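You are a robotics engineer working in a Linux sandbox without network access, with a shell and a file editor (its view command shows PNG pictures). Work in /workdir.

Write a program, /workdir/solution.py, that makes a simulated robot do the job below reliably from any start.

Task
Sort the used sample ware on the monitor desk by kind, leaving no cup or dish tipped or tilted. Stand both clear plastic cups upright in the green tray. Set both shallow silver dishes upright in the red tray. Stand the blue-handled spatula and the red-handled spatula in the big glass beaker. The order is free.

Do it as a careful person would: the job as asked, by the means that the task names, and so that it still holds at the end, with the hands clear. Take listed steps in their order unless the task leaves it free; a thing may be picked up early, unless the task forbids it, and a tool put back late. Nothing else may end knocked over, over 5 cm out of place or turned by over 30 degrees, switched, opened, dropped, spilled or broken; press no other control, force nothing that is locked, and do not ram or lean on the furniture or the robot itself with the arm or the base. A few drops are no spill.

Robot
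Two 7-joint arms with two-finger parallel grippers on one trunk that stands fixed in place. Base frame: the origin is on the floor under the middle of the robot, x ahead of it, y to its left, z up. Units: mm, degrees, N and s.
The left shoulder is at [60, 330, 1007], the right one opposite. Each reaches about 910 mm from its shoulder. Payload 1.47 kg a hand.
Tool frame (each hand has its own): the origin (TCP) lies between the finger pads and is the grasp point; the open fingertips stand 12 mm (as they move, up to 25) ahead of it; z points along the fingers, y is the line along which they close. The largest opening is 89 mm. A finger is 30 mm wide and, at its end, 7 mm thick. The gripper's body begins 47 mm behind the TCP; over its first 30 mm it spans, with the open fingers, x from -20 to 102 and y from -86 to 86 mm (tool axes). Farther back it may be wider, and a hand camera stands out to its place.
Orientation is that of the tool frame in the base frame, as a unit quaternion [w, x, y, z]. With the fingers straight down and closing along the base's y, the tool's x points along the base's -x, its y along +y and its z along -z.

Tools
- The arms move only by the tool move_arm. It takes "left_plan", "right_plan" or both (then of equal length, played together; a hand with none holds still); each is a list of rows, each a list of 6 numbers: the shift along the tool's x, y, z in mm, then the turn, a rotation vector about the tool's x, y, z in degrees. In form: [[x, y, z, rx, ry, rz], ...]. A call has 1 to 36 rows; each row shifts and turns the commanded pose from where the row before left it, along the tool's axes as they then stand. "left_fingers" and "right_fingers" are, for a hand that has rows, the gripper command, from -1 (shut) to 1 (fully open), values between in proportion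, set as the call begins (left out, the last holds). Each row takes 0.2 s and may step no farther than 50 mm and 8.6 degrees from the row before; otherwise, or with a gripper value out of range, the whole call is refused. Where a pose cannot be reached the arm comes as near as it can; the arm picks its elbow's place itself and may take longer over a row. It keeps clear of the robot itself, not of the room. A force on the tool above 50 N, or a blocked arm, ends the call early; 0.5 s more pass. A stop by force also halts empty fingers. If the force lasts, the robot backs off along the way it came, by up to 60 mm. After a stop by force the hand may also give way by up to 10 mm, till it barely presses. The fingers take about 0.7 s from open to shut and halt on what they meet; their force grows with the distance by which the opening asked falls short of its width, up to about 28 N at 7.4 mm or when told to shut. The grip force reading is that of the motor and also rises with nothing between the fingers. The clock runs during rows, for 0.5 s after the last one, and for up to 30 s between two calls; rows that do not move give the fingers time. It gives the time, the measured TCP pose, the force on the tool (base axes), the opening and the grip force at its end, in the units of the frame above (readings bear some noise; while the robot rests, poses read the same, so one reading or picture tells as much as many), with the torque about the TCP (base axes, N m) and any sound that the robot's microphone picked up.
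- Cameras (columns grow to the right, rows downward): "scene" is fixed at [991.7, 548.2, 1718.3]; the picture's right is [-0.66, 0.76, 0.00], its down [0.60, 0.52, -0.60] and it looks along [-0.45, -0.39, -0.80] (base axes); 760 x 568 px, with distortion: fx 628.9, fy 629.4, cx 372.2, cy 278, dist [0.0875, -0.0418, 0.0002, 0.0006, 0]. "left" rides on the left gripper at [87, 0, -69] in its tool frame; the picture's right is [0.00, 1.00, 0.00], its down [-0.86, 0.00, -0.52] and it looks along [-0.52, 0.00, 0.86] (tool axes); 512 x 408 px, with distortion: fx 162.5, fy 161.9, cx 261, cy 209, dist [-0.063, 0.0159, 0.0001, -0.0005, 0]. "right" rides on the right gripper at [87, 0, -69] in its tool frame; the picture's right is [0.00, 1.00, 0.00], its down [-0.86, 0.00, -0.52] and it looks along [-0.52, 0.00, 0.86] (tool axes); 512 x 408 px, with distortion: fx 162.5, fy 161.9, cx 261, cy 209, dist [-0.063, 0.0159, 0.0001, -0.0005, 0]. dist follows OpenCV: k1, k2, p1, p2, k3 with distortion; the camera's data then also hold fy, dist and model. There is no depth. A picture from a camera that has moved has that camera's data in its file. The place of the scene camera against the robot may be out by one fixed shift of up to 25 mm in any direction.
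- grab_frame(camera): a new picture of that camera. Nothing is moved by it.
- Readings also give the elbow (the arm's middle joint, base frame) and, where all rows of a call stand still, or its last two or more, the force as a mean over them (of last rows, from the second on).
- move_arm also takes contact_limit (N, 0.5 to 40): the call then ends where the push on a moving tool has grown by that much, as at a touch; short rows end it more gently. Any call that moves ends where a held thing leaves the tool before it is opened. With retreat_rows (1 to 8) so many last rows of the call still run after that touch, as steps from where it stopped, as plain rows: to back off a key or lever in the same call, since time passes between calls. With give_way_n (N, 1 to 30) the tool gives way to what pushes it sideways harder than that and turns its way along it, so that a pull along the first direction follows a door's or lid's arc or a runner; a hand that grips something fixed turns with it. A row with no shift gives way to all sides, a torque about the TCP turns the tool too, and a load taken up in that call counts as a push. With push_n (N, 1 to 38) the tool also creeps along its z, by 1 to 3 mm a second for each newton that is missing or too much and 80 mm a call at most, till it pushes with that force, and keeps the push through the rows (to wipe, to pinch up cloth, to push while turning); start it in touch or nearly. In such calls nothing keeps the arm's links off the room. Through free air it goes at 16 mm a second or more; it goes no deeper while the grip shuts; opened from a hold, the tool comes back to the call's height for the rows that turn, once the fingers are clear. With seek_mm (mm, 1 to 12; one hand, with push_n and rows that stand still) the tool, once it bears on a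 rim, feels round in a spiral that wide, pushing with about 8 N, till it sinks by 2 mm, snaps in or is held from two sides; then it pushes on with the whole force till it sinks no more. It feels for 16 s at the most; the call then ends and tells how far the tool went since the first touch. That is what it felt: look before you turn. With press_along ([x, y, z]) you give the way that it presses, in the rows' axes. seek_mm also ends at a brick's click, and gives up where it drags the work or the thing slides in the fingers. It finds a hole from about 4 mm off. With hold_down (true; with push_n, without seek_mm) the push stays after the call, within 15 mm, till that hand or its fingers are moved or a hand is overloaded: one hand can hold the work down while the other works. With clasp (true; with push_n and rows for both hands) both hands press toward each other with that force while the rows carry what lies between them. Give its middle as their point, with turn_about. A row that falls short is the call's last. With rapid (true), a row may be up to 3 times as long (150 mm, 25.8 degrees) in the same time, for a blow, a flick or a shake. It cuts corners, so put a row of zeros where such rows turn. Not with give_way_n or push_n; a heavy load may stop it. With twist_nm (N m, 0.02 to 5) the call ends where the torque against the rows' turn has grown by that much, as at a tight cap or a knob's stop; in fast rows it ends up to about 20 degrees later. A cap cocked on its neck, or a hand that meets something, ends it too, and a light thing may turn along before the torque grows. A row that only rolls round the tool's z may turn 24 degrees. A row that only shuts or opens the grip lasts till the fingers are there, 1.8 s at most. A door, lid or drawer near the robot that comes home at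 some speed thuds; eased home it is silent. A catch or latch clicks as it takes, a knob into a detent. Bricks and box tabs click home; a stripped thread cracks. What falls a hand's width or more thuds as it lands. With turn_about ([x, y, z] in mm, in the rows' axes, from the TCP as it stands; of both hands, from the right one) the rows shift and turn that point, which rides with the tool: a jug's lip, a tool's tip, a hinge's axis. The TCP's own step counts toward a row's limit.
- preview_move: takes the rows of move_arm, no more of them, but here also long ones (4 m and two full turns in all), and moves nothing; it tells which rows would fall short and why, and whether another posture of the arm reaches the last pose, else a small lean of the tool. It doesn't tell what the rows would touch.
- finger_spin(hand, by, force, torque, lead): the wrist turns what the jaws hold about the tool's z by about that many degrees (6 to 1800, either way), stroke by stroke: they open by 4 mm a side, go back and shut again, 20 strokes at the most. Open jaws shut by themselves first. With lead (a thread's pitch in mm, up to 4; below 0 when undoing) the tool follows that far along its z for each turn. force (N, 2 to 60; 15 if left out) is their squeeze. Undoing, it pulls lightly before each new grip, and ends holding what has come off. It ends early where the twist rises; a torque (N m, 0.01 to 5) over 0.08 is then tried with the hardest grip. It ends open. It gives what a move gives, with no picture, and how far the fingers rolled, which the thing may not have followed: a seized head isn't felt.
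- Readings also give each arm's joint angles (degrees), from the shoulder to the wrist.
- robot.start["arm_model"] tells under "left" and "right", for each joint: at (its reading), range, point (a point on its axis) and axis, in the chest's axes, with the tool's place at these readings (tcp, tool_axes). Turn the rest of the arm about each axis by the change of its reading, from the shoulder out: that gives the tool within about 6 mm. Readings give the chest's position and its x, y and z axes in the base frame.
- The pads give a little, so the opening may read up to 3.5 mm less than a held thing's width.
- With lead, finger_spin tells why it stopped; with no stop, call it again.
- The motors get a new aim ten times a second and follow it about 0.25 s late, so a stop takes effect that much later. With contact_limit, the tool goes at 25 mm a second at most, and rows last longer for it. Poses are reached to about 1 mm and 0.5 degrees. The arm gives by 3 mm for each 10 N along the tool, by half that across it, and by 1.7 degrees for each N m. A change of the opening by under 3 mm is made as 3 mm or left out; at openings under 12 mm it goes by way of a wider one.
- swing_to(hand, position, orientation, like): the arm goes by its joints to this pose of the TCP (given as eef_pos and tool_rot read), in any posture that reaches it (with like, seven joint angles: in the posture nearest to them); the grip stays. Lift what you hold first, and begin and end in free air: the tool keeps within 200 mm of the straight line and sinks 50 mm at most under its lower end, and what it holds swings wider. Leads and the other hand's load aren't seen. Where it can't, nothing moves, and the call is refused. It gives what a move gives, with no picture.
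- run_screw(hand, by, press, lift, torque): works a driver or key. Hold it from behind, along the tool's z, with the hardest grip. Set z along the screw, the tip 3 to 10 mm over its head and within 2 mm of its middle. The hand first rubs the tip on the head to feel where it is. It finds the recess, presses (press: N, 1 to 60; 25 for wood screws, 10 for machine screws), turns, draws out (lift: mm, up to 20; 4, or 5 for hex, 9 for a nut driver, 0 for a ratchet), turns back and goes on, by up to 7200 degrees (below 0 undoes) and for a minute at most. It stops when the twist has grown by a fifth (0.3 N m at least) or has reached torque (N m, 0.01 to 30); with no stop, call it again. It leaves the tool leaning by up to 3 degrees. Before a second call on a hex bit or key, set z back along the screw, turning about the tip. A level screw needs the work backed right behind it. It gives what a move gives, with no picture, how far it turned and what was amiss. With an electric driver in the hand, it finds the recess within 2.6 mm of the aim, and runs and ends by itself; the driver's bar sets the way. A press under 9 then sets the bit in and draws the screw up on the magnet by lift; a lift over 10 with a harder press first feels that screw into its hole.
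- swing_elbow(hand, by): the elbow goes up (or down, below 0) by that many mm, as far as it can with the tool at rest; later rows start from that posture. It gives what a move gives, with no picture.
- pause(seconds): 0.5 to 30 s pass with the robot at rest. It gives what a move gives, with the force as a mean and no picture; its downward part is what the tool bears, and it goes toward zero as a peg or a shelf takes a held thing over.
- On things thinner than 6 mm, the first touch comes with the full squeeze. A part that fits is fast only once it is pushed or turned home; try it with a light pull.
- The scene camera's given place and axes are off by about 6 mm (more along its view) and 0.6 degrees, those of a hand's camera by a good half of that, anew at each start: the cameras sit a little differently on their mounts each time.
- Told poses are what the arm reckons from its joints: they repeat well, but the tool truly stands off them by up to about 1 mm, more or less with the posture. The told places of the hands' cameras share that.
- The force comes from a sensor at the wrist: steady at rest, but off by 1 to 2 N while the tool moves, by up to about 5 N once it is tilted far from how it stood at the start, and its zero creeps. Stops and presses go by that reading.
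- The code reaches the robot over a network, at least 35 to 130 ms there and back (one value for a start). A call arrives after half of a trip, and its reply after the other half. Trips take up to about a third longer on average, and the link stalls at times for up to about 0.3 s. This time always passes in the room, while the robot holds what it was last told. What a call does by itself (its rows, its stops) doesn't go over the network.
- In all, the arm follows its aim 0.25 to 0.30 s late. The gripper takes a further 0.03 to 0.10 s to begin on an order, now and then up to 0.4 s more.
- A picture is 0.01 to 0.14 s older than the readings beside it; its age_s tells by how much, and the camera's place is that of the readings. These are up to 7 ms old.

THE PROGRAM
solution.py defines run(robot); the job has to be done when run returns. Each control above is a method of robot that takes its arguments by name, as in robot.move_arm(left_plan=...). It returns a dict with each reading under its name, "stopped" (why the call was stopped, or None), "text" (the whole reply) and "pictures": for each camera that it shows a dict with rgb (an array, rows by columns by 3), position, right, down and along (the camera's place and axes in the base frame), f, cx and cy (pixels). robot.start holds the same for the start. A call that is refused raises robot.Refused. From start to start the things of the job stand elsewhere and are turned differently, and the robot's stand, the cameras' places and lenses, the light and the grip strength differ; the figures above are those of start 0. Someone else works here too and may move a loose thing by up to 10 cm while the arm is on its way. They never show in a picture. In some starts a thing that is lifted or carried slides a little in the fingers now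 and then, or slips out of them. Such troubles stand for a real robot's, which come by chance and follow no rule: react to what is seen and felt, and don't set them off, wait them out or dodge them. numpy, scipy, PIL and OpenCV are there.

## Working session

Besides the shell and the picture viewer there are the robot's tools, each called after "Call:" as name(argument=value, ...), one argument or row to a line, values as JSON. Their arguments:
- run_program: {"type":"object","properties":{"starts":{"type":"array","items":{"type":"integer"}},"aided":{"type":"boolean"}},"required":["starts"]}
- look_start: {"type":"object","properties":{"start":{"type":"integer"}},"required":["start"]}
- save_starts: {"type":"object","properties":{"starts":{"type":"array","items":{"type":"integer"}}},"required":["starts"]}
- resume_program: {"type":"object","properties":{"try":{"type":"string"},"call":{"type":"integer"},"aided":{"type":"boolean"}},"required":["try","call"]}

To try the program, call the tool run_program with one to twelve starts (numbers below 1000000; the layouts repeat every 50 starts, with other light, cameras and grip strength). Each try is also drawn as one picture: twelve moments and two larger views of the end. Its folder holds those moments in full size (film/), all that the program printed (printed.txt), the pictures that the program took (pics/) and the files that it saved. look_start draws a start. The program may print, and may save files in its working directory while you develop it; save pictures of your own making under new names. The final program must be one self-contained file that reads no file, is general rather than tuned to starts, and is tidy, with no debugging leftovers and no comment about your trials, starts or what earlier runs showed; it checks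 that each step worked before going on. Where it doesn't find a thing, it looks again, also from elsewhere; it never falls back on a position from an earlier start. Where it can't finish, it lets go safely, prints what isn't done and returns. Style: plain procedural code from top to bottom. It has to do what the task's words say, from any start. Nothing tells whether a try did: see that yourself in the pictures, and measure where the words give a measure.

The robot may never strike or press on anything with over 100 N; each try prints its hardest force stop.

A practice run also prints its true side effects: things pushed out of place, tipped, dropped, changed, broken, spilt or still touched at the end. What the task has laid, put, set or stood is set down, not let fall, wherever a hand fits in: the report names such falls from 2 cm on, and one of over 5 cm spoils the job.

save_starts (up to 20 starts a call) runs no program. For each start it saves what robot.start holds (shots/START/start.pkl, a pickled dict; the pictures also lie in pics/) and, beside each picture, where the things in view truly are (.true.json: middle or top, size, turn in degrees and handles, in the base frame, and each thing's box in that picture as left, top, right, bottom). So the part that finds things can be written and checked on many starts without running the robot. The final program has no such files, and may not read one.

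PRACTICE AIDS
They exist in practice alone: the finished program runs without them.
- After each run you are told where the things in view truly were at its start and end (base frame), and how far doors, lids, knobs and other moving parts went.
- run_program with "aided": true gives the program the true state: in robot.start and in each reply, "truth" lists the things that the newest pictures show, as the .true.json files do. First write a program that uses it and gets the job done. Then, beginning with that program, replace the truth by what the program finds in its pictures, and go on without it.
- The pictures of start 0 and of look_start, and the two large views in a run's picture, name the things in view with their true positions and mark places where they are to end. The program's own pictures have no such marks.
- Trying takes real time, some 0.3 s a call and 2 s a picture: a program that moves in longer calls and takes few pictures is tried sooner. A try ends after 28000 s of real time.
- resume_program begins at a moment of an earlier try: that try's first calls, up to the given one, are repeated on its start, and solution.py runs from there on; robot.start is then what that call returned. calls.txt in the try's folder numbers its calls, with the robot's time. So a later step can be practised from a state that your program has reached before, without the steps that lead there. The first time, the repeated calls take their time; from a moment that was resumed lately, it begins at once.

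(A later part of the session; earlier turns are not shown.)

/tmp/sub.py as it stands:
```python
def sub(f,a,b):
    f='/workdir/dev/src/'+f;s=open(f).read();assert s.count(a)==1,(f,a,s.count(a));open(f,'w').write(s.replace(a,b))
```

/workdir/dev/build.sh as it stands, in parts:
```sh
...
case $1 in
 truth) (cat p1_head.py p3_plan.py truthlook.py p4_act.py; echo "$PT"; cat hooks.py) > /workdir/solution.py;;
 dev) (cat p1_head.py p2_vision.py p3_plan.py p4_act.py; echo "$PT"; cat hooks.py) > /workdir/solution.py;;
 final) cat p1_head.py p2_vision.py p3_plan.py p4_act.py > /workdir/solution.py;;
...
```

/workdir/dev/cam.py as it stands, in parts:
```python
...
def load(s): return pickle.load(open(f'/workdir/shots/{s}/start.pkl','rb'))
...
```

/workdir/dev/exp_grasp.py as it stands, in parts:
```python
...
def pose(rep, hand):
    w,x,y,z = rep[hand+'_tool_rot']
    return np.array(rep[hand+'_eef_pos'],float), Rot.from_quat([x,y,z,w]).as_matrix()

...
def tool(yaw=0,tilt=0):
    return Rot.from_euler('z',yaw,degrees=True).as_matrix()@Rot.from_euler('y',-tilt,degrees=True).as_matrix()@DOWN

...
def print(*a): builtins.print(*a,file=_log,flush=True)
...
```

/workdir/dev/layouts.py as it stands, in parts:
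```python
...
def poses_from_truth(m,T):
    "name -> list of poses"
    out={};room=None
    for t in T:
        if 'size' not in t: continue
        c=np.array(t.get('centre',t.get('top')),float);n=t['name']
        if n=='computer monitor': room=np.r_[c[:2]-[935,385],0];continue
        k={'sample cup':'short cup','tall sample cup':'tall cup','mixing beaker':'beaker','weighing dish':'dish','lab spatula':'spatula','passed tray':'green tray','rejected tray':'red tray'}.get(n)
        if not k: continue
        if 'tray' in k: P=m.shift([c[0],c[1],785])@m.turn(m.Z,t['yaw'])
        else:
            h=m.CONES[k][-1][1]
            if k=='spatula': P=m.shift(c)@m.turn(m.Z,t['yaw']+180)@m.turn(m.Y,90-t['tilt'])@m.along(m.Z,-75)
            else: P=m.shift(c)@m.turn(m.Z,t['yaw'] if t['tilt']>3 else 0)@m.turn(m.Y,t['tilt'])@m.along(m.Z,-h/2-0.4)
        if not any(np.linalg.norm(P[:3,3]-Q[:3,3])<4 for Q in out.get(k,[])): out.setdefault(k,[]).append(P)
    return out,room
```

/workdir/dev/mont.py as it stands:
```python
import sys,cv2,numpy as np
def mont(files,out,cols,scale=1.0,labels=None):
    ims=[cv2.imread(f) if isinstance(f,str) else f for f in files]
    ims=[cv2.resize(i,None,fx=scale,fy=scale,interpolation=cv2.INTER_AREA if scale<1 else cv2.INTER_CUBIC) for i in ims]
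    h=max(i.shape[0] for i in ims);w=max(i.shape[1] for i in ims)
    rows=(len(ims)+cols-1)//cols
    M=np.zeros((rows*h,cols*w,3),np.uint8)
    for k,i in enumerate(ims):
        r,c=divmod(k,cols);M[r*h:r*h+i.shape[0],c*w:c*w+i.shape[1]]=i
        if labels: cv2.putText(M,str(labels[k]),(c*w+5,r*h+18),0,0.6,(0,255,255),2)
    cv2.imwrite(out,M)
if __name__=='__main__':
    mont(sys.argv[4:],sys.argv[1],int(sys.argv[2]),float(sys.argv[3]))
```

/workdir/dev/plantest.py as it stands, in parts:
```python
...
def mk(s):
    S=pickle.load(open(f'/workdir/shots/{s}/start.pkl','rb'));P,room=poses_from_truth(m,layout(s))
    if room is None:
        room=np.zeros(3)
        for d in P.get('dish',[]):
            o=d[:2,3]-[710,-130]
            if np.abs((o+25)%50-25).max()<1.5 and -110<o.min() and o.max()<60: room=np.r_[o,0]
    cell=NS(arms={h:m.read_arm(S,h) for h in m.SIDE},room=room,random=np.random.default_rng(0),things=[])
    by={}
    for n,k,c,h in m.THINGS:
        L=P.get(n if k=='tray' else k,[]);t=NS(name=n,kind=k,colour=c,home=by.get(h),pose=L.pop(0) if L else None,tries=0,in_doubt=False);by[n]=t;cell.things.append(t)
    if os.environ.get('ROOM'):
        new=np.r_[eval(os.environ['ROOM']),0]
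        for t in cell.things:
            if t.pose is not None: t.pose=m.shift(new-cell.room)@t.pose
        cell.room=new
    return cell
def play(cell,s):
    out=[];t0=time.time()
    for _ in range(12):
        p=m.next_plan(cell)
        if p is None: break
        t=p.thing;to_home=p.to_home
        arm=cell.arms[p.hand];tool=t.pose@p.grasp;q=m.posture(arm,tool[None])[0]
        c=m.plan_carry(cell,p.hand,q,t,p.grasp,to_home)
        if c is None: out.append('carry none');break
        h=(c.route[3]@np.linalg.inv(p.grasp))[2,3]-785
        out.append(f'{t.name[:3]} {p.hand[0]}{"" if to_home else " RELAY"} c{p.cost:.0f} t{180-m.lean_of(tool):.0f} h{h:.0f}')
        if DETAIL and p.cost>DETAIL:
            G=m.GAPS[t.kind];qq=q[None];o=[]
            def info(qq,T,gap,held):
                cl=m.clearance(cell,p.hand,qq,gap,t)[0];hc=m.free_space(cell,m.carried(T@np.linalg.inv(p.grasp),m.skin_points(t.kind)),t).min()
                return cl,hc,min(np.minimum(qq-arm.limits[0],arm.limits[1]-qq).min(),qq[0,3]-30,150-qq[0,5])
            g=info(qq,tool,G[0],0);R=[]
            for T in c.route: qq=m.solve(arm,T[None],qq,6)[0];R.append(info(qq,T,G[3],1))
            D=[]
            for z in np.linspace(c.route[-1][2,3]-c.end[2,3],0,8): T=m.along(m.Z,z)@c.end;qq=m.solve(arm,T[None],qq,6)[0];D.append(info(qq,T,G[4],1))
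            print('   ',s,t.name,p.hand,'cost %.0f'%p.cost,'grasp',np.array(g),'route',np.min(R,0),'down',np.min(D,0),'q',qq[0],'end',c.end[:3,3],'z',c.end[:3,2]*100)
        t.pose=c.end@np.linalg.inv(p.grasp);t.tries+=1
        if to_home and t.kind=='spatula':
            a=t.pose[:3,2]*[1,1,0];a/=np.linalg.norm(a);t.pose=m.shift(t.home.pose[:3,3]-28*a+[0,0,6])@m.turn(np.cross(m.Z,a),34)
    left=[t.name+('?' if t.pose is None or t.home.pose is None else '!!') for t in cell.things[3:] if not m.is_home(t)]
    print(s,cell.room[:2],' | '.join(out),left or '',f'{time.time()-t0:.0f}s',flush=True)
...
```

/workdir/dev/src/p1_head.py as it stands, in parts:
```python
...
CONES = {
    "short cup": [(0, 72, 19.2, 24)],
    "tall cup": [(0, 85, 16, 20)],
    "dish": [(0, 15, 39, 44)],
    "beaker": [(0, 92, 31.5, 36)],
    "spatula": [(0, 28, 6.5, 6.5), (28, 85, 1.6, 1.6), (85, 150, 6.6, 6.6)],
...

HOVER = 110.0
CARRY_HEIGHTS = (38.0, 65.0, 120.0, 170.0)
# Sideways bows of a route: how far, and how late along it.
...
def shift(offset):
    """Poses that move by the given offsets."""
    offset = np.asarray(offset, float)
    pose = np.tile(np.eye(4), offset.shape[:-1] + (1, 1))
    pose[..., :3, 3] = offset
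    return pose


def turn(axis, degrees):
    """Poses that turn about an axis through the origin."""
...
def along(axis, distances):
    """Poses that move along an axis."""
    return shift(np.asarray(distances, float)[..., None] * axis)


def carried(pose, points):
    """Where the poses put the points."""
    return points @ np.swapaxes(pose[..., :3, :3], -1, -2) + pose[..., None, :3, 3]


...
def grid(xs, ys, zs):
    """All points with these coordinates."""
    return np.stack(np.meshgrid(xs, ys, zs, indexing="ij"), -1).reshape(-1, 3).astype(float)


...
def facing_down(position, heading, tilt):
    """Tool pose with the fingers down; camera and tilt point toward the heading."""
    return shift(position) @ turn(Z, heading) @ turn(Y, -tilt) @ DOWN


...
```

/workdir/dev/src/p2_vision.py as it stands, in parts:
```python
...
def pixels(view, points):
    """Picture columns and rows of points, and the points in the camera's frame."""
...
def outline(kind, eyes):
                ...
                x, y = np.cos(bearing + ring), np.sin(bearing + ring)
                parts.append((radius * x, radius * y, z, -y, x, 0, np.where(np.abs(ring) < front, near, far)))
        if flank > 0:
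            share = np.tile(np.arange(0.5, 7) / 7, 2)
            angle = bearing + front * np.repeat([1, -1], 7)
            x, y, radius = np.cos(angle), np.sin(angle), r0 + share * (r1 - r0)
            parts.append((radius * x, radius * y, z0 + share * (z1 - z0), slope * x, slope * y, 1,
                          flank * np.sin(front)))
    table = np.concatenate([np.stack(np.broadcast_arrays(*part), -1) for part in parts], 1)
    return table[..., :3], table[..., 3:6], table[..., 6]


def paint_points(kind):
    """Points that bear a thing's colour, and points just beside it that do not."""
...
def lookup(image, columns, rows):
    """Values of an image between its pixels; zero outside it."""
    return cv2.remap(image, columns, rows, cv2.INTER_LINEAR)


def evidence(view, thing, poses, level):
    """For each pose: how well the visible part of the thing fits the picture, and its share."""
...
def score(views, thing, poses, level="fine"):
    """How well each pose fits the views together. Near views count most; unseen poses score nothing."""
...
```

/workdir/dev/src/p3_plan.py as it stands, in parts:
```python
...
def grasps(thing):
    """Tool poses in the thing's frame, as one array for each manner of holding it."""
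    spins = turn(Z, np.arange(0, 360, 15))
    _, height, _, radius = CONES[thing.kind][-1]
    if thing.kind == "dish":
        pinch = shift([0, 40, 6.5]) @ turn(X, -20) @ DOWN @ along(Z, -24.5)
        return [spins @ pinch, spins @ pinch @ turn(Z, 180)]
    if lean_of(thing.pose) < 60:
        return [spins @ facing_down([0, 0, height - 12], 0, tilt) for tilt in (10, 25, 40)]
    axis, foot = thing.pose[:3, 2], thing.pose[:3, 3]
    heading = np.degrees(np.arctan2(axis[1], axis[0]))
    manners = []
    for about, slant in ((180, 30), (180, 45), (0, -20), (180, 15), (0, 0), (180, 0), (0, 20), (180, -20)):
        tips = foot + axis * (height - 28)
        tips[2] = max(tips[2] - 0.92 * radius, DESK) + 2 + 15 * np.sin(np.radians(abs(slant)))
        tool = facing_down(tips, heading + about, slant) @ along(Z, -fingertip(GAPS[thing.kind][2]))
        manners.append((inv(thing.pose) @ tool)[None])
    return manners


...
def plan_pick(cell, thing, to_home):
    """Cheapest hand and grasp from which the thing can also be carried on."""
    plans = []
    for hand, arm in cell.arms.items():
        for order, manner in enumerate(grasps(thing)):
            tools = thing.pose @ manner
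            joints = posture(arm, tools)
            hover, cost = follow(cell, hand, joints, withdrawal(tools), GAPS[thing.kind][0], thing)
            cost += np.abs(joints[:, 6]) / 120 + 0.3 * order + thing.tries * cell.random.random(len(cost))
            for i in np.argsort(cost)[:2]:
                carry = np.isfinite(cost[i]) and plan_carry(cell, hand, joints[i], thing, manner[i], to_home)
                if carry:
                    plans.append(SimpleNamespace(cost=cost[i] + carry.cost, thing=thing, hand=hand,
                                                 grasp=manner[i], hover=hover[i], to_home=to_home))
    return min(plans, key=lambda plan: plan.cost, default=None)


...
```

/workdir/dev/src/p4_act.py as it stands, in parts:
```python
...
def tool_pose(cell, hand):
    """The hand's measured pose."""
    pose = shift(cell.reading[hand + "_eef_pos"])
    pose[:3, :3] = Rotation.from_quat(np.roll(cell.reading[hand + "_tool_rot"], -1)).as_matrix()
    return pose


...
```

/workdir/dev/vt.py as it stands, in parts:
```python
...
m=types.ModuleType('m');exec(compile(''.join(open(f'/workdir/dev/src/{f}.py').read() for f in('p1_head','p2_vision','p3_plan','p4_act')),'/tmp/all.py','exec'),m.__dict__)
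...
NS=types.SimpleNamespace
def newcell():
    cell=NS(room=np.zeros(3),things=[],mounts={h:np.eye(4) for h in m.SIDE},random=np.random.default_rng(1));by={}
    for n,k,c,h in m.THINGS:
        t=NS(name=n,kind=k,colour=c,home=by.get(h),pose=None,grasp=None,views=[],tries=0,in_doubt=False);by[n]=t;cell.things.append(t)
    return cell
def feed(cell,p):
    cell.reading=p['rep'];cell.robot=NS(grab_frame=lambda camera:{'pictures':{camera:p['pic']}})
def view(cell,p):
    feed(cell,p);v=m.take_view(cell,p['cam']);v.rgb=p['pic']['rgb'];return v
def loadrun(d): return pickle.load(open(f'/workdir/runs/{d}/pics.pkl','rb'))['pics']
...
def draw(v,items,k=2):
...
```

```bash
cd /workdir; for s in 24 27; do echo == $s; awk '/take (red|blue) spatula/{f=1} f' runs/012_start$s/log.txt | grep -v "swin\|pic [0-9]* [a-z]* $\|gap [0-9.]*  $" | cut -c1-250 | sed 's/< survey.*second dish/SURVEY/' | tail -48; done
```

```text
== 24
  #181 t372 move l [669, 208, 953] [29, 31, -17, 81, -8, 69, -92] gap 14.1  spat(662,187,893 y-110 t46)
  #183 t374 move l [656, 293, 1036]  gap 14.1  spat(658,298,973 y-121 t72)
 < carry left blue spatula True [647.2 277.1 791. ] (1s)
 > set_down left blue spatula
  #186 t382 move l [657, 293, 925] [38, 22, -26, 107, -43, 49, -77] gap 14.1 STOP 29 (left hand): the force on the tool changed by as much as was asked; F[1.0, -0.2, 0.1] spat(660,297,862 y-120 t72)
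 < set_down left blue spatula True (0s)
 #187 t384 move l [657, 292, 925]  gap 30.0  spat(658,299,855 y-111 t56)
    ~ blue spatula  MOVED 26 (667,321,890 l34) r0.73 e1
< put blue spatula home=True doubt=False (2s)
< plan_pick red spatula True left cost 21.5 z [   0.    0. -100.] x [99.9 -3.7  0. ] (4s)
> take red spatula
    ~ red spatula   (438,-104,791 l90) r0.66 e2
    ~ red spatula   (437,-105,791 l90) r0.69 e3
    ~ red spatula   (437,-105,791 l90) r0.56 e3
 #199 t403 move l [432, -104, 812]  gap 14.1  spat(480,-107,791 y-3 t0)
< take red spatula True (1s)
> put red spatula
 #200 t404 move l [432, -105, 850]  gap 14.1  spat(480,-107,829 y-3 t0)
 > carry left red spatula True
  #202 t409 move l [553, -11, 909] [27, 28, -5, 93, 40, 65, 70] gap 0.0 STOP 14 (left hand): the held thing left the tool; the commanded pose is no F[0.2, 0.2, -0.6] spat(562,12,791 y85 t180)
 < carry left red spatula True None (1s)
< put red spatula home=False doubt=True (1s)
> survey 
SURVEY:(560,-413,796
< plan_pick red spatula True left cost 20.0 z [  2.3  25.8 -96.6] x [ 8.6 96.2 25.9] (6s)
> take red spatula
    ~ red spatula   (559,-31,791 l90) r0.73 e85
    ~ red spatula   (559,-31,791 l90) r0.72 e85
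    ~ red spatula   (559,-31,791 l90) r0.71 e85
< take red spatula True (1s)
> put red spatula
 #241 t474 move l [558, -41, 852]  gap 14.1  spat(563,13,828 y85 t180)
 > carry left red spatula True
  #243 t481 move l [652, 156, 1004] [10, 12, 0, 104, 32, 45, 115] gap 14.1  spat(651,159,932 y123 t116)
  #245 t485 move l [650, 281, 1031]  gap 14.1  spat(674,264,965 y143 t91)
 < carry left red spatula True [634.9 288.9 791. ] (1s)
 > set_down left red spatula
  #248 t488 move l [649, 280, 1010] [1, 2, -2, 124, 84, 30, 75] gap 14.1 STOP 7 (left hand): the force on the tool changed by as much as was asked;  F[0.5, 0.0, -0.9] spat(671,264,944 y143 t92)
  #249 t493 move l [649, 279, 933] [1, 10, -1, 124, 101, 30, 57] gap 14.1 STOP 22 (left hand): the force on the tool changed by as much as was asked; F[0.3, 0.1, -0.2] spat(671,264,867 y142 t93)
 < set_down left red spatula True (0s)
    ~ red spatula  MOVED 26 (692,247,900 l23) r0.69 e30
    ~ blue spatula  MOVED 37 (671,321,890 l34) r0.49 e7
< put red spatula home=True doubt=False (2s)
> survey 
SURVEY:(560,-413,796
< plan_pick red spatula True None (1s)
< plan_pick red spatula False None (1s)
cpu 167
== 27
> take blue spatula
    ~ blue spatula   (490,-56,791 l90) r0.48 e2
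    ~ blue spatula   (490,-56,791 l90) r0.38 e2
< take blue spatula True (1s)
> put blue spatula
 #145 t304 move l [483, -68, 853]  gap 14.1  spat(511,-19,829 y60 t0)
 > carry left blue spatula True
  #147 t310 move l [657, 217, 987] [-1, 20, 2, 94, 34, 62, -91] gap 14.1  spat(654,232,928 y103 t51)
  #149 t313 move l [691, 356, 1031]  gap 14.1  spat(694,351,970 y121 t72)
 < carry left blue spatula True [682.3 370.5 791. ] (1s)
 > set_down left blue spatula
  #152 t321 move l [691, 355, 923] [-16, 28, -1, 99, 64, 59, -114] gap 14.1 STOP 29 (left hand): the force on the tool changed by as much as was asked; F[0.0, -0.7, 0.2] spat(694,351,862 y120 t72)
 < set_down left blue spatula True (0s)
 #153 t322 move l [691, 355, 923]  gap 30.0  spat(693,350,854 y113 t56)
    ~ blue spatula  MOVED 23 (702,324,890 l34) r0.67 e5
< put blue spatula home=True doubt=False (2s)
< plan_pick red spatula True left cost 26.9 z [   0.    0. -100.] x [99.8 -6.8 -0. ] (3s)
> take red spatula
    ~ red spatula   (684,78,791 l90) r0.71 e2
    ~ red spatula   (683,77,791 l90) r0.73 e3
    ~ red spatula   (683,77,791 l90) r0.50 e3
 #168 t346 move l [688, 77, 811]  gap 14.1  spat(642,80,791 y176 t0)
< take red spatula True (1s)
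> put red spatula
 #169 t347 move l [687, 76, 849]  gap 14.1  spat(641,79,829 y176 t0)
 > carry left red spatula True
  #171 t353 move l [690, 245, 986] [-51, 27, 56, 108, 40, 34, -90] gap 14.1  spat(683,256,937 y123 t52)
  #173 t355 move l [699, 362, 1022]  gap 14.1  spat(700,357,972 y100 t72)
 < carry left red spatula True [694.7 380.1 791. ] (1s)
 > set_down left red spatula
  #176 t363 move l [698, 363, 912] [-54, 62, 51, 77, 30, 70, -112] gap 14.1 STOP 29 (left hand): the force on the tool changed by as much as was asked; F[0.1, -0.6, 0.5] spat(690,349,854 y110 t56) spat(700,358,862 y101 t72)
 < set_down left red spatula True (0s)
 #177 t365 move l [698, 363, 912]  gap 30.0  spat(704,357,859 y110 t65)
    ~ red spatula  MOVED 31 (711,328,890 l34) r0.58 e13
< put red spatula home=True doubt=False (2s)
> survey 
SURVEY:(639,-398,796
< plan_pick red spatula True None (0s)
< plan_pick red spatula False None (0s)
cpu 126
```

```bash
cd /workdir; for s in 24 27; do grep "< survey" runs/012_start$s/log.txt | tail -1 | sed 's/tall cup.*second dish//'; grep -n "beaker(" runs/012_start$s/log.txt | cut -c1-220;  tail -32 runs/012_start$s/log.txt | grep "spat(" | cut -c1-200; done; export OMP_NUM_THREADS=1; cat > /tmp/t19.py <<'E'
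import sys; sys.path.insert(0,'/workdir/dev')
from vt import *
L=[]
for s,c in ((24,[654,289,870]),(27,[684,345,870])):
    P=loadrun(f'012_start{s}');cell=newcell();R=[]
    for p in [P[-9]]+P[-8:-5]:
        v=view(cell,p);im=draw(v,[],3);u,w,_=m.pixels(v,np.array([c],float));im=cv2.copyMakeBorder(im,600,600,600,600,0);x,y=int(u[0]*3)+600,int(w[0]*3)+600;R.append(im[y-190:y+190,x-190:x+190])
    L.append(np.hstack(R))
cv2.imwrite('/tmp/z.png',np.vstack(L))
E
python /tmp/t19.py
```

```text
< survey  green tray:(460,284,785 l0) r0.79 e1 red tray:(556,-368,785 l0) r0.92 e0 beaker:(654,289,831 l0) r0.54 e0 :(560,-413,796 l0) r0.61 e1 red spatula:(591,-286,794 l90) r0.52 e569 blue spatula:(665,320,890 l34) r0.67 e1 room [-48. -48.   0.] (8s)
< survey  green tray:(523,348,785 l0) r0.82 e1 red tray:(611,-361,785 l0) r0.92 e1 beaker:(685,344,831 l0) r0.50 e1 :(639,-398,796 l0) r0.59 e1 red spatula:(607,-271,794 l90) r0.49 e597 blue spatula:(695,312,894 l28) r0.61 e4 room [0. 0. 0.] (9s)
277: #180 t369 swin l [618, 400, 893] [-31, 32, 20, 89, 12, 72, -73] gap 30.0  spat(684,334,855 y114 t56) beaker(684,345,831 y100 t0) spat(698,342,858 y115 t63)
 #180 t369 swin l [618, 400, 893] [-31, 32, 20, 89, 12, 72, -73] gap 30.0  spat(684,334,855 y114 t56) beaker(684,345,831 y100 t0) spat(698,342,858 y115 t63)
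```

View /tmp/z.png

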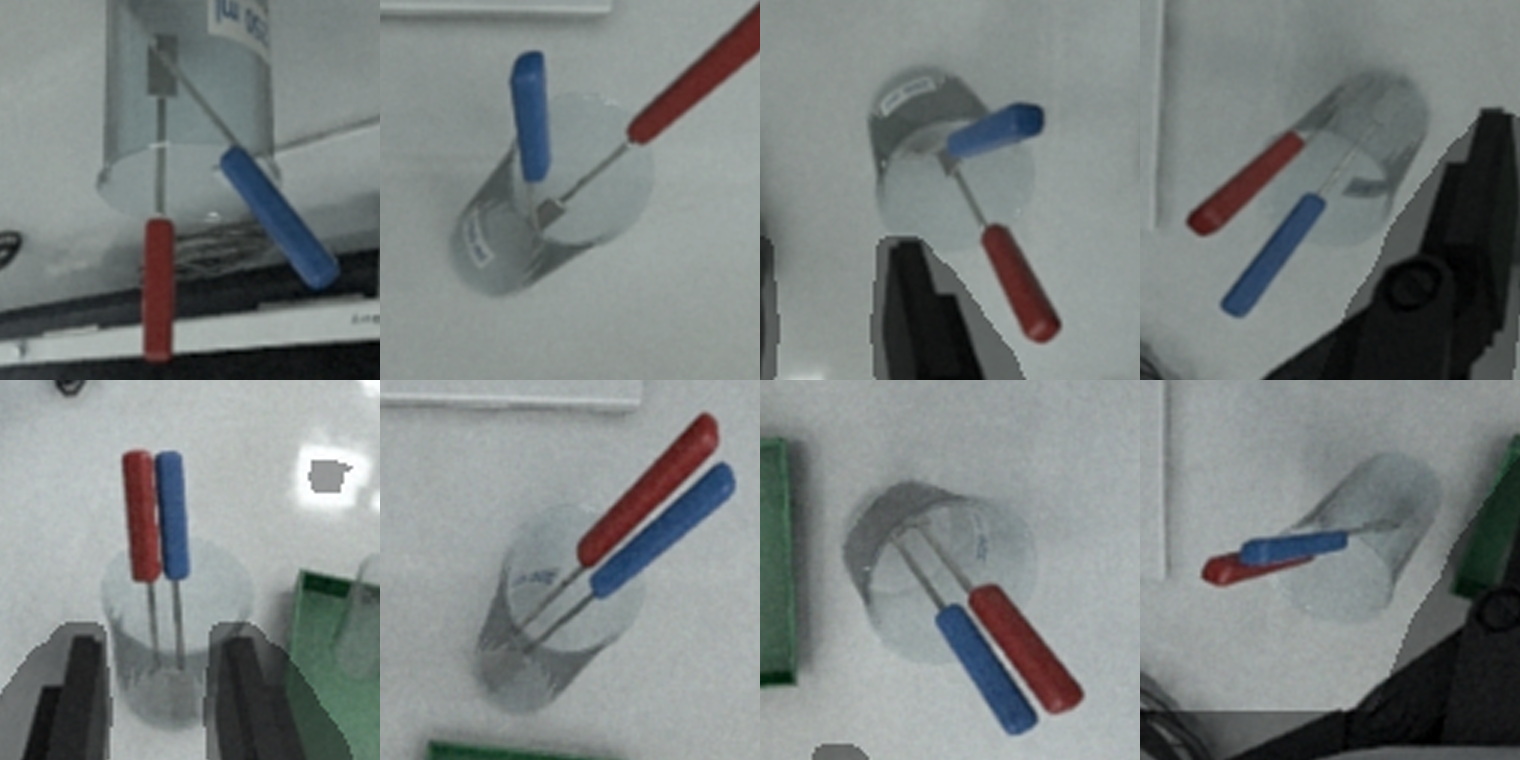

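```bash
cd /workdir; export OMP_NUM_THREADS=1; cat > /tmp/t20.py <<'E'
import sys,glob; sys.path.insert(0,'/workdir/dev')
from vt import *
from numpy.linalg import norm,inv
# collect all held-spatula pictures: nominal grasp from the last 'take' picture, true centre in the tool frame
out=[]
for d in sorted(glob.glob('/workdir/runs/01[012]_start*')):
    if not os.path.exists(d+'/pics.pkl'): continue
    P=loadrun(os.path.basename(d));cell=newcell();seq=[]
    for i,p in enumerate(P):
        h=p['cam'];feed(cell,p);tool=m.tool_pose(cell,h);gap=p['rep'][h+'_finger_gap']
        S=[t for t in p['truth'] or [] if t['name']=='lab spatula' and norm(np.array(t['centre'])-tool[:3,3])<90]
        if 12<gap<16 and S and 'spatula' in p['tag'] or (12<gap<14.5 and S and d[-14:].count('010')):
            t=min(S,key=lambda t:norm(np.array(t['centre'])-tool[:3,3]));c=m.carried(inv(tool),np.array([t['centre']]))[0]
            if t['centre'][2]>810: seq.append((i,c,t));out.append((os.path.basename(d),i,p,c,t,seq[0]));continue
        if seq:
            dv=max(norm(c-seq[0][1]) for _,c,_ in seq)
            if dv>3: print(os.path.basename(d),[(i,c.round().tolist()) for i,c,_ in seq])
            seq=[]
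print(len(out));pickle.dump(out,open('/tmp/heldspat.pkl','wb'))
E
python /tmp/t20.py
```

```text
010_start10 [(34, [47.0, -0.0, 20.0]), (35, [47.0, 0.0, 23.0]), (36, [47.0, 1.0, 23.0])]
010_start2 [(43, [-44.0, -1.0, 10.0]), (44, [-45.0, -2.0, 14.0])]
011_start17 [(59, [50.0, 0.0, 20.0]), (60, [48.0, -1.0, 20.0]), (61, [49.0, 0.0, 23.0])]
011_start19 [(39, [40.0, 1.0, 53.0]), (40, [42.0, 0.0, 53.0]), (41, [43.0, -0.0, 52.0])]
011_start22 [(77, [-46.0, -0.0, 21.0]), (78, [-47.0, 1.0, 25.0]), (79, [-47.0, 1.0, 25.0])]
011_start24 [(50, [39.0, -0.0, 50.0]), (51, [39.0, -0.0, 50.0]), (52, [40.0, 0.0, 53.0])]
012_start24 [(75, [45.0, 0.0, 37.0]), (76, [39.0, 1.0, 60.0]), (77, [39.0, 0.0, 60.0])]
012_start29 [(42, [40.0, 3.0, 53.0]), (43, [43.0, 0.0, 52.0]), (44, [43.0, -0.0, 52.0])]
012_start29 [(49, [40.0, 3.0, 53.0]), (50, [43.0, -1.0, 54.0]), (51, [44.0, -1.0, 54.0])]
012_start72 [(46, [-49.0, -0.0, 20.0]), (47, [-49.0, -0.0, 31.0]), (48, [-48.0, -1.0, 31.0])]
205
```

```bash
cd /workdir; export OMP_NUM_THREADS=1; cat > /tmp/t21.py <<'E'
import sys,glob; sys.path.insert(0,'/workdir/dev')
from vt import *
from numpy.linalg import norm,inv
H=pickle.load(open('/tmp/heldspat.pkl','rb'))
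def nominal(c):
    "spatula pose in the tool frame from its centre: its axis passes 4 mm short of the fingertips"
    piv=np.array([0,0,20.]);a=piv-c*[1,0,1];a/=norm(a)
    P=np.eye(4);P[:3,2]=a;P[:3,1]=[0,1,0];P[:3,0]=np.cross(P[:3,1],a);P[:3,3]=c*[1,0,1]-75*a;return P
def colour(v,tool,P):
    return max(('red','blue'),key=lambda c:m.lookup(v.colours[c],*m.pixels(v,m.carried((tool@P)[None],m.paint_points('spatula')[0]))[:2]).mean())
if __name__=='__main__':
  L=[]
  for d,i,p,c,t,first in H:
    if (d,i) in [('012_start24',75),('012_start24',76),('012_start24',77),('012_start72',46),('012_start72',47),('012_start72',48)]:
        cell=newcell();v=view(cell,p);tool=m.tool_pose(cell,p['cam']);P0=nominal(first[1]);P1=nominal(c)
        th=NS(kind='spatula',colour=colour(v,tool,P0));piv=tool@m.along(m.Z,20)
        A=np.arange(-40,41,5.);S=m.score([v],th,piv@m.turn(m.Y,A)@inv(piv)@tool@P0)
        print(d,i,th.colour,(S*100).round().astype(int),m.score([v],th,(tool@P1)[None]),m.evidence(v,th,(tool@P1)[None],'fine'))
        L.append(draw(v,[(th,tool@P0,(0,255,255))],2)[:700,290:760])
  cv2.imwrite('/tmp/z.png',np.vstack([np.hstack(L[:3]),np.hstack(L[3:])]))
E
python /tmp/t21.py
```

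```text
012_start24 75 red [18 25 28 30 30 28 29 31 39 44 50 49 42 44 32 10 -3] [0.4] (array([0.5]), array([0.7]))
012_start24 76 red [19 21 24 34 38 42 44 43 36 35 33 33 35 28 22 20 11] [0.4] (array([0.5]), array([0.7]))
012_start24 77 red [13 13 15 27 29 31 32 31 29 29 29 28 31 25 26 19  6] [0.4] (array([0.5]), array([0.7]))
012_start72 46 red [  9   9   9  11  13  15  21  24  25  22  23  21   5 -12 -13 -12  -5] [0.2] (array([0.4]), array([0.5]))
012_start72 47 red [  8   6   7   7  11  12  12  14  21  31  31  25  12  -5  -9 -15 -15] [0.3] (array([0.5]), array([0.5]))
012_start72 48 red [ 10  12  11  11   9  16  19  17  20  29  28  24   2  -5 -12 -18 -11] [0.3] (array([0.5]), array([0.5]))
```

View /tmp/z.png

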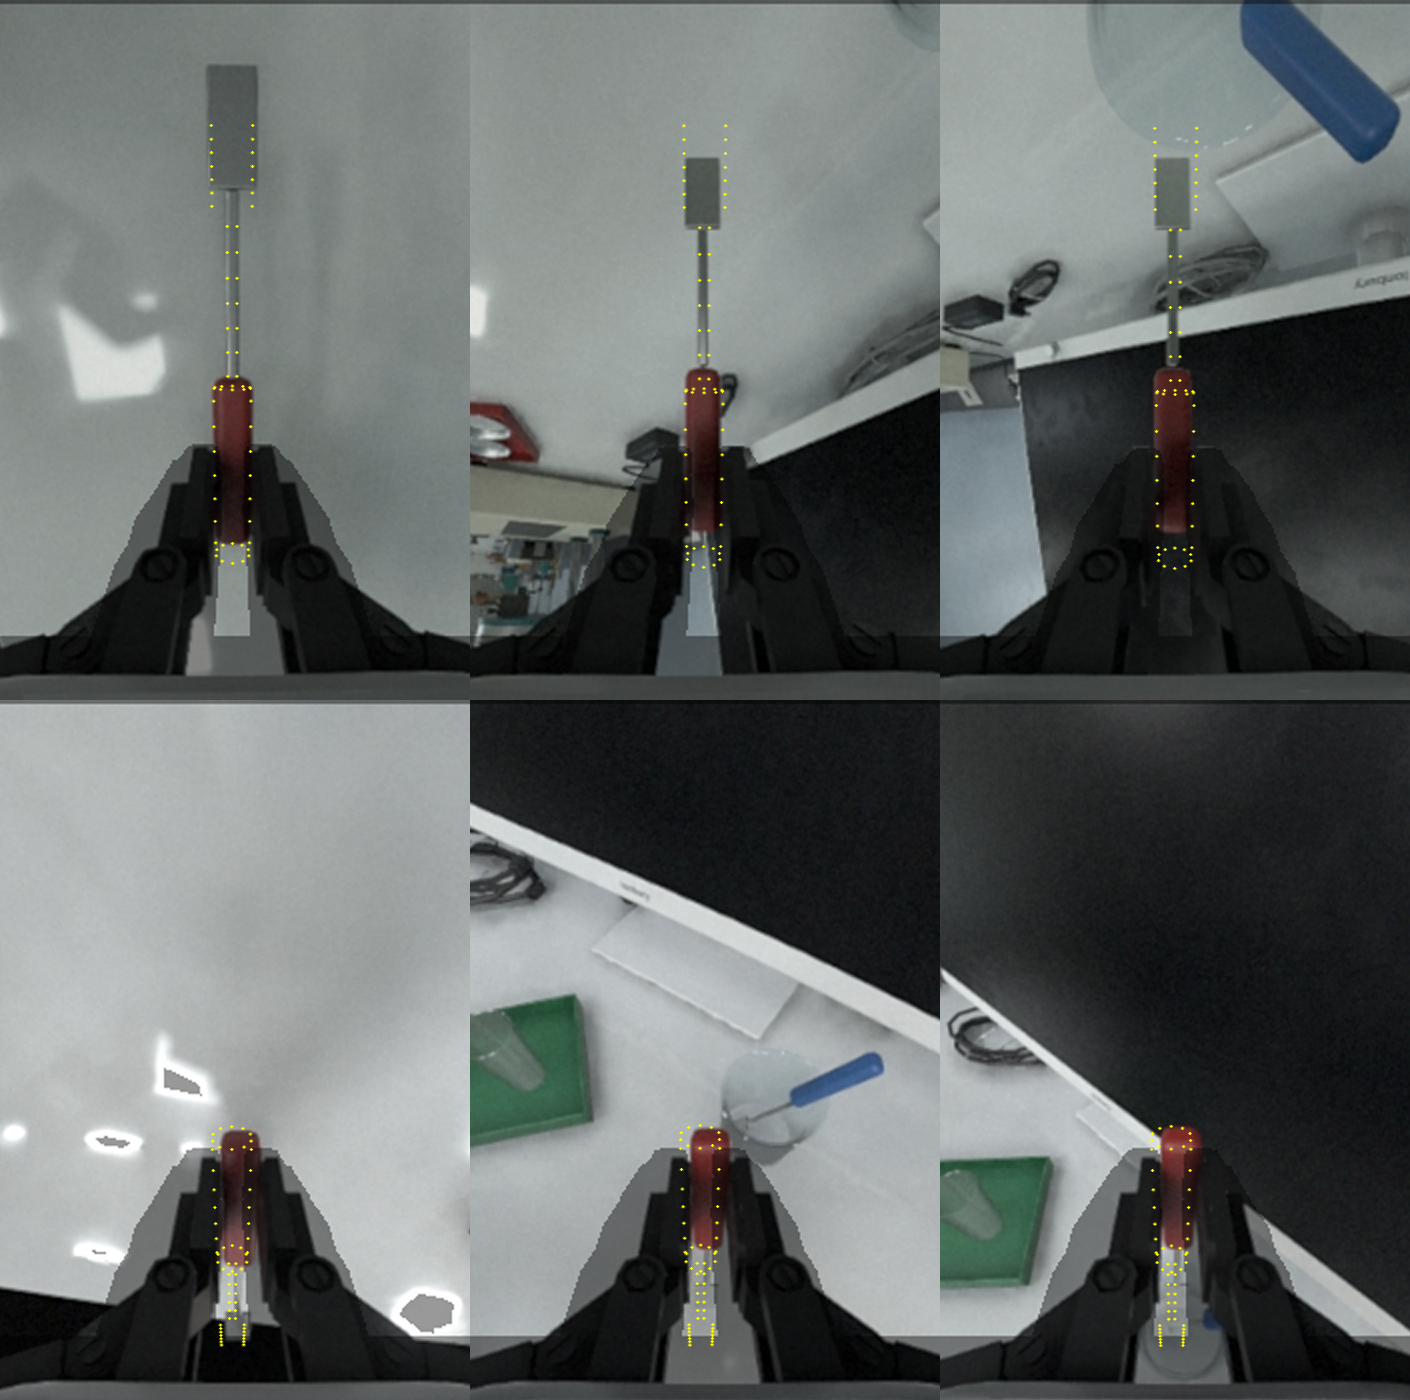

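```bash
cd /workdir; export OMP_NUM_THREADS=1; sed -i "s/m.turn(m.Y,90-t\['tilt'\])/m.turn(m.Y,90-min(t['tilt'],180-t['tilt']))/" dev/layouts.py; python - <<'E'
exec(open('/tmp/sub.py').read())
sub('p2_vision.py','''    table = np.concatenate(''','''    if kind == "spatula":
        across, x, y = np.linspace(-5, 5, 5), -np.sin(bearing), np.cos(bearing)
        parts += [(across * x, across * y, z, x, y, 0, 0.6) for z in CONES[kind][0][:2]]
    table = np.concatenate(''')
E
cat > /tmp/t22.py <<'E'
import sys,glob; sys.path.insert(0,'/workdir/dev')
from vt import *
from numpy.linalg import norm,inv
exec(open('/tmp/t21.py').read().split("if __name__")[0])
A=np.arange(-40,41,2.);sh=m.grid(np.arange(-6,7,2),np.arange(-3,3.1,1),[-3,0,3])
rows=[];first={}
for d,i,p,c,t,f in H:
    cell=newcell();v=view(cell,p);tool=m.tool_pose(cell,p['cam'])
    if f[0]==i:
        first=inv(tool)@poses_from_truth(m,[t])[0]['spatula'][0];ok=min(t['tilt'],180-t['tilt'])<10
    if not ok: continue
    s=int(d.split('start')[1])
    if os.path.exists(f'/tmp/cal{s}.pkl'): v.camera=v.told@pickle.load(open(f'/tmp/cal{s}.pkl','rb'))[0][p['cam']];cal=1
    else: cal=0
    th=NS(kind='spatula',colour=colour(v,tool,first));piv=m.along(m.Z,18)
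    poses=tool@(m.shift(sh)[:,None]@piv@m.turn(m.Y,A)@inv(piv))@first
    S=m.score([v],th,poses.reshape(-1,4,4)).reshape(len(sh),-1)-0.008*norm(sh*[1,0,1],axis=1)[:,None]
    S=S.max(0);k=S.argmax();gain=S[k]-S[np.abs(A)<=4].max()
    a0=np.arctan2(*(f[1]-[0,0,18])[[0,2]]);a1=np.arctan2(*(c-[0,0,18])[[0,2]]);tr=np.degrees(a1-a0)
    rows.append((f[1][0]>0,cal,tr,A[k],S[k],gain))
    if abs(tr)>5 or gain>0.03: print(d,i,'fwd' if f[1][0]>0 else 'rev',cal,'true %.0f found %.0f r %.2f gain %.2f'%(tr,A[k],S[k],gain))
R=np.array(rows)
for fw in(1,0):
    r=R[R[:,0]==fw];print(fw,len(r),'err',np.percentile(np.abs(r[:,2]-r[:,3]),[50,90,97,100]),'r',np.percentile(r[:,4],[0,10,50])*100)
E
python /tmp/t22.py
```

```text
010_start1 42 rev 1 true -0 found 32 r 0.43 gain 0.15
010_start10 36 fwd 1 true -4 found -34 r 0.37 gain 0.08
010_start12 35 rev 1 true -0 found 18 r 0.20 gain 0.03
010_start12 36 rev 1 true -0 found 8 r 0.28 gain 0.04
010_start2 39 rev 1 true -0 found 34 r 0.40 gain 0.15
010_start2 44 rev 1 true 6 found 12 r 0.49 gain 0.04
010_start5 38 rev 1 true -1 found 12 r 0.27 gain 0.10
010_start5 39 rev 1 true 0 found 14 r 0.29 gain 0.15
010_start6 38 rev 1 true 1 found 32 r 0.33 gain 0.06
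010_start6 39 rev 1 true 1 found 32 r 0.30 gain 0.05
011_start15 61 rev 1 true 1 found 14 r 0.25 gain 0.10
011_start17 54 rev 1 true 0 found 14 r 0.27 gain 0.07
011_start17 59 fwd 1 true 0 found -6 r 0.48 gain 0.04
011_start24 58 fwd 1 true -1 found -6 r 0.51 gain 0.03
012_start24 76 fwd 1 true -24 found -18 r 0.66 gain 0.18
012_start24 77 fwd 1 true -25 found -18 r 0.63 gain 0.16
012_start26 55 rev 0 true -1 found 14 r 0.24 gain 0.07
012_start26 56 rev 0 true -1 found 14 r 0.27 gain 0.12
012_start27 43 rev 0 true -0 found 16 r 0.32 gain 0.19
012_start27 44 rev 0 true 1 found 14 r 0.29 gain 0.19
012_start72 47 rev 0 true 12 found 10 r 0.47 gain 0.01
012_start72 48 rev 0 true 12 found 10 r 0.47 gain 0.05
1 109 err [ 2.   6.   9.9 29.8] r [32.1 41.3 57.2]
0 96 err [ 3.1 15.5 30.7 34.4] r [19.9 26.4 39.3]
```

```bash
cd /workdir; python - <<'E'
exec(open('/tmp/sub.py').read())
sub('p3_plan.py','''"""Tool poses in the thing's frame, as one array for each manner of holding it."""''','''"""Manners of holding the thing: a cost, and an array of tool poses in the thing's frame."""''')
sub('p3_plan.py',"return [spins @ pinch, spins @ pinch @ turn(Z, 180)]","return [(0, spins @ pinch), (0.3, spins @ pinch @ turn(Z, 180))]")
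sub('p3_plan.py',"return [spins @ facing_down([0, 0, height - 12], 0, tilt) for tilt in (10, 25, 40)]","return [(tilt / 50, spins @ facing_down([0, 0, height - 12], 0, tilt)) for tilt in (10, 25, 40)]")
sub('p3_plan.py',"for about, slant in ((180, 30), (180, 45), (0, -20), (180, 15), (0, 0), (180, 0), (0, 20), (180, -20)):","for about, slant, cost in LYING_GRASPS:")
sub('p3_plan.py',"manners.append((inv(thing.pose) @ tool)[None])","manners.append((cost, (inv(thing.pose) @ tool)[None]))")
sub('p3_plan.py',"for order, manner in enumerate(grasps(thing)):","for awkwardness, manner in grasps(thing):")
sub('p3_plan.py',"0.3 * order","awkwardness")
sub('p1_head.py',"HOVER = 110.0\n","""# Grasps across a lying thing: turn from its axis, slant, cost. Turned by 180, the camera sees its lower end.
LYING_GRASPS = [(180, 30, 0), (180, 45, 0.3), (180, 15, 0.6), (180, 0, 1.5), (180, -20, 2),
                (0, -20, 12), (0, 0, 12.5), (0, 20, 13)]

HOVER = 110.0
""")
s=open('dev/plantest.py').read()
s=s.replace("""{"" if to_home else " RELAY"}""","""{"" if to_home else " RELAY"}{" REV" if t.kind=="spatula" and p.grasp[2,0]>0 else ""}""")
s=s.replace("    return cell\n","""    if os.environ.get('SPAT'):
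        for t,x in zip(cell.things[3:7],(-45,45,-45,45)):
            if t.home.pose is not None: t.pose=t.home.pose@m.shift([x,x/4,3])
    return cell
""")
open('dev/plantest.py','w').write(s)
E
export OMP_NUM_THREADS=1 OPENBLAS_NUM_THREADS=1 SPAT=1; (python dev/plantest.py $(seq 0 14) > /tmp/a.txt 2>&1 & python dev/plantest.py $(seq 15 29) > /tmp/b.txt 2>&1; wait); cat /tmp/a.txt /tmp/b.txt
```

```text
0 [0. 0.] red l c12 t30 h38 | blu r c36 t30 h38  21s
1 [   0. -100.] blu r c14 t30 h38 | red r c21 t0 h38  16s
2 [0. 0.] red l c13 t30 h38 | blu l RELAY c4 t20 h38 | blu l c22 t15 h38  24s
3 [0. 0.] blu l c13 t15 h40 | red l c23 t0 h38  15s
4 [   0. -100.] red l c14 t0 h38 | blu l c23 t0 h38  13s
5 [0. 0.] red l c15 t15 h38 | blu l c20 t15 h38  20s
6 [0. 0.] red l c14 t15 h38 | blu r RELAY c6 t20 h38 | blu l REV c31 t0 h38  21s
7 [0. 0.] blu l c12 t15 h38 | red l c24 t0 h38  14s
8 [0. 0.] red l c13 t30 h38 | blu l c23 t0 h38  19s
9 [  0. -50.] blu l c10 t45 h38 | red l c23 t15 h38  18s
10 [   0. -100.] red l c14 t0 h38 | blu l c27 t0 h38  13s
11 [0. 0.] red l c11 t15 h38 | blu l c21 t0 h38  15s
12 [  0. -50.] blu l c9 t30 h38 | red r c35 t15 h38  17s
13 [0. 0.] blu l c11 t30 h38 | red l c17 t15 h38  18s
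14 [  0. -50.] blu l c15 t0 h38 | red l c28 t0 h38  16s
15 [0. 0.] red r c12 t15 h38 | blu r c24 t45 h38  19s
16 [   0. -100.] red l c9 t30 h109 | blu l c15 t45 h38  17s
17 [0. 0.] red l c13 t15 h64 | blu l c20 t0 h38  16s
18 [  0. -50.] red l c9 t30 h38 | blu r RELAY c3 t0 h38 | blu l c14 t30 h38  22s
19 [   0. -100.] red l c11 t30 h38 | blu r RELAY c2 t30 h38 | blu l c22 t0 h38  34s
20 [0. 0.] blu l c18 t0 h38 | red l REV c32 t0 h38  13s
21 [0. 0.] blu l c19 t0 h38 | red l c28 t0 h38  16s
22 [-50. -50.] red l c12 t15 h85 | blu l c21 t0 h38  16s
23 [  0. -50.] red l c16 t0 h38 | blu l c20 t0 h38  12s
24 [-50. -50.] red l c10 t30 h38 | blu l c21 t0 h38  13s
25 [   0. -100.] red l c11 t15 h38 | blu r RELAY c5 t20 h38 | blu l REV c33 t0 h38  20s
26 [0. 0.] red l c14 t15 h38 | blu l c19 t0 h38  16s
27 [0. 0.] red l c11 t15 h38 | blu l c26 t0 h38  14s
28 [0. 0.] blu l c14 t0 h38 | red l c22 t0 h38  13s
29 [0. 0.] red l c10 t30 h38 | blu l c16 t30 h38  23s
```

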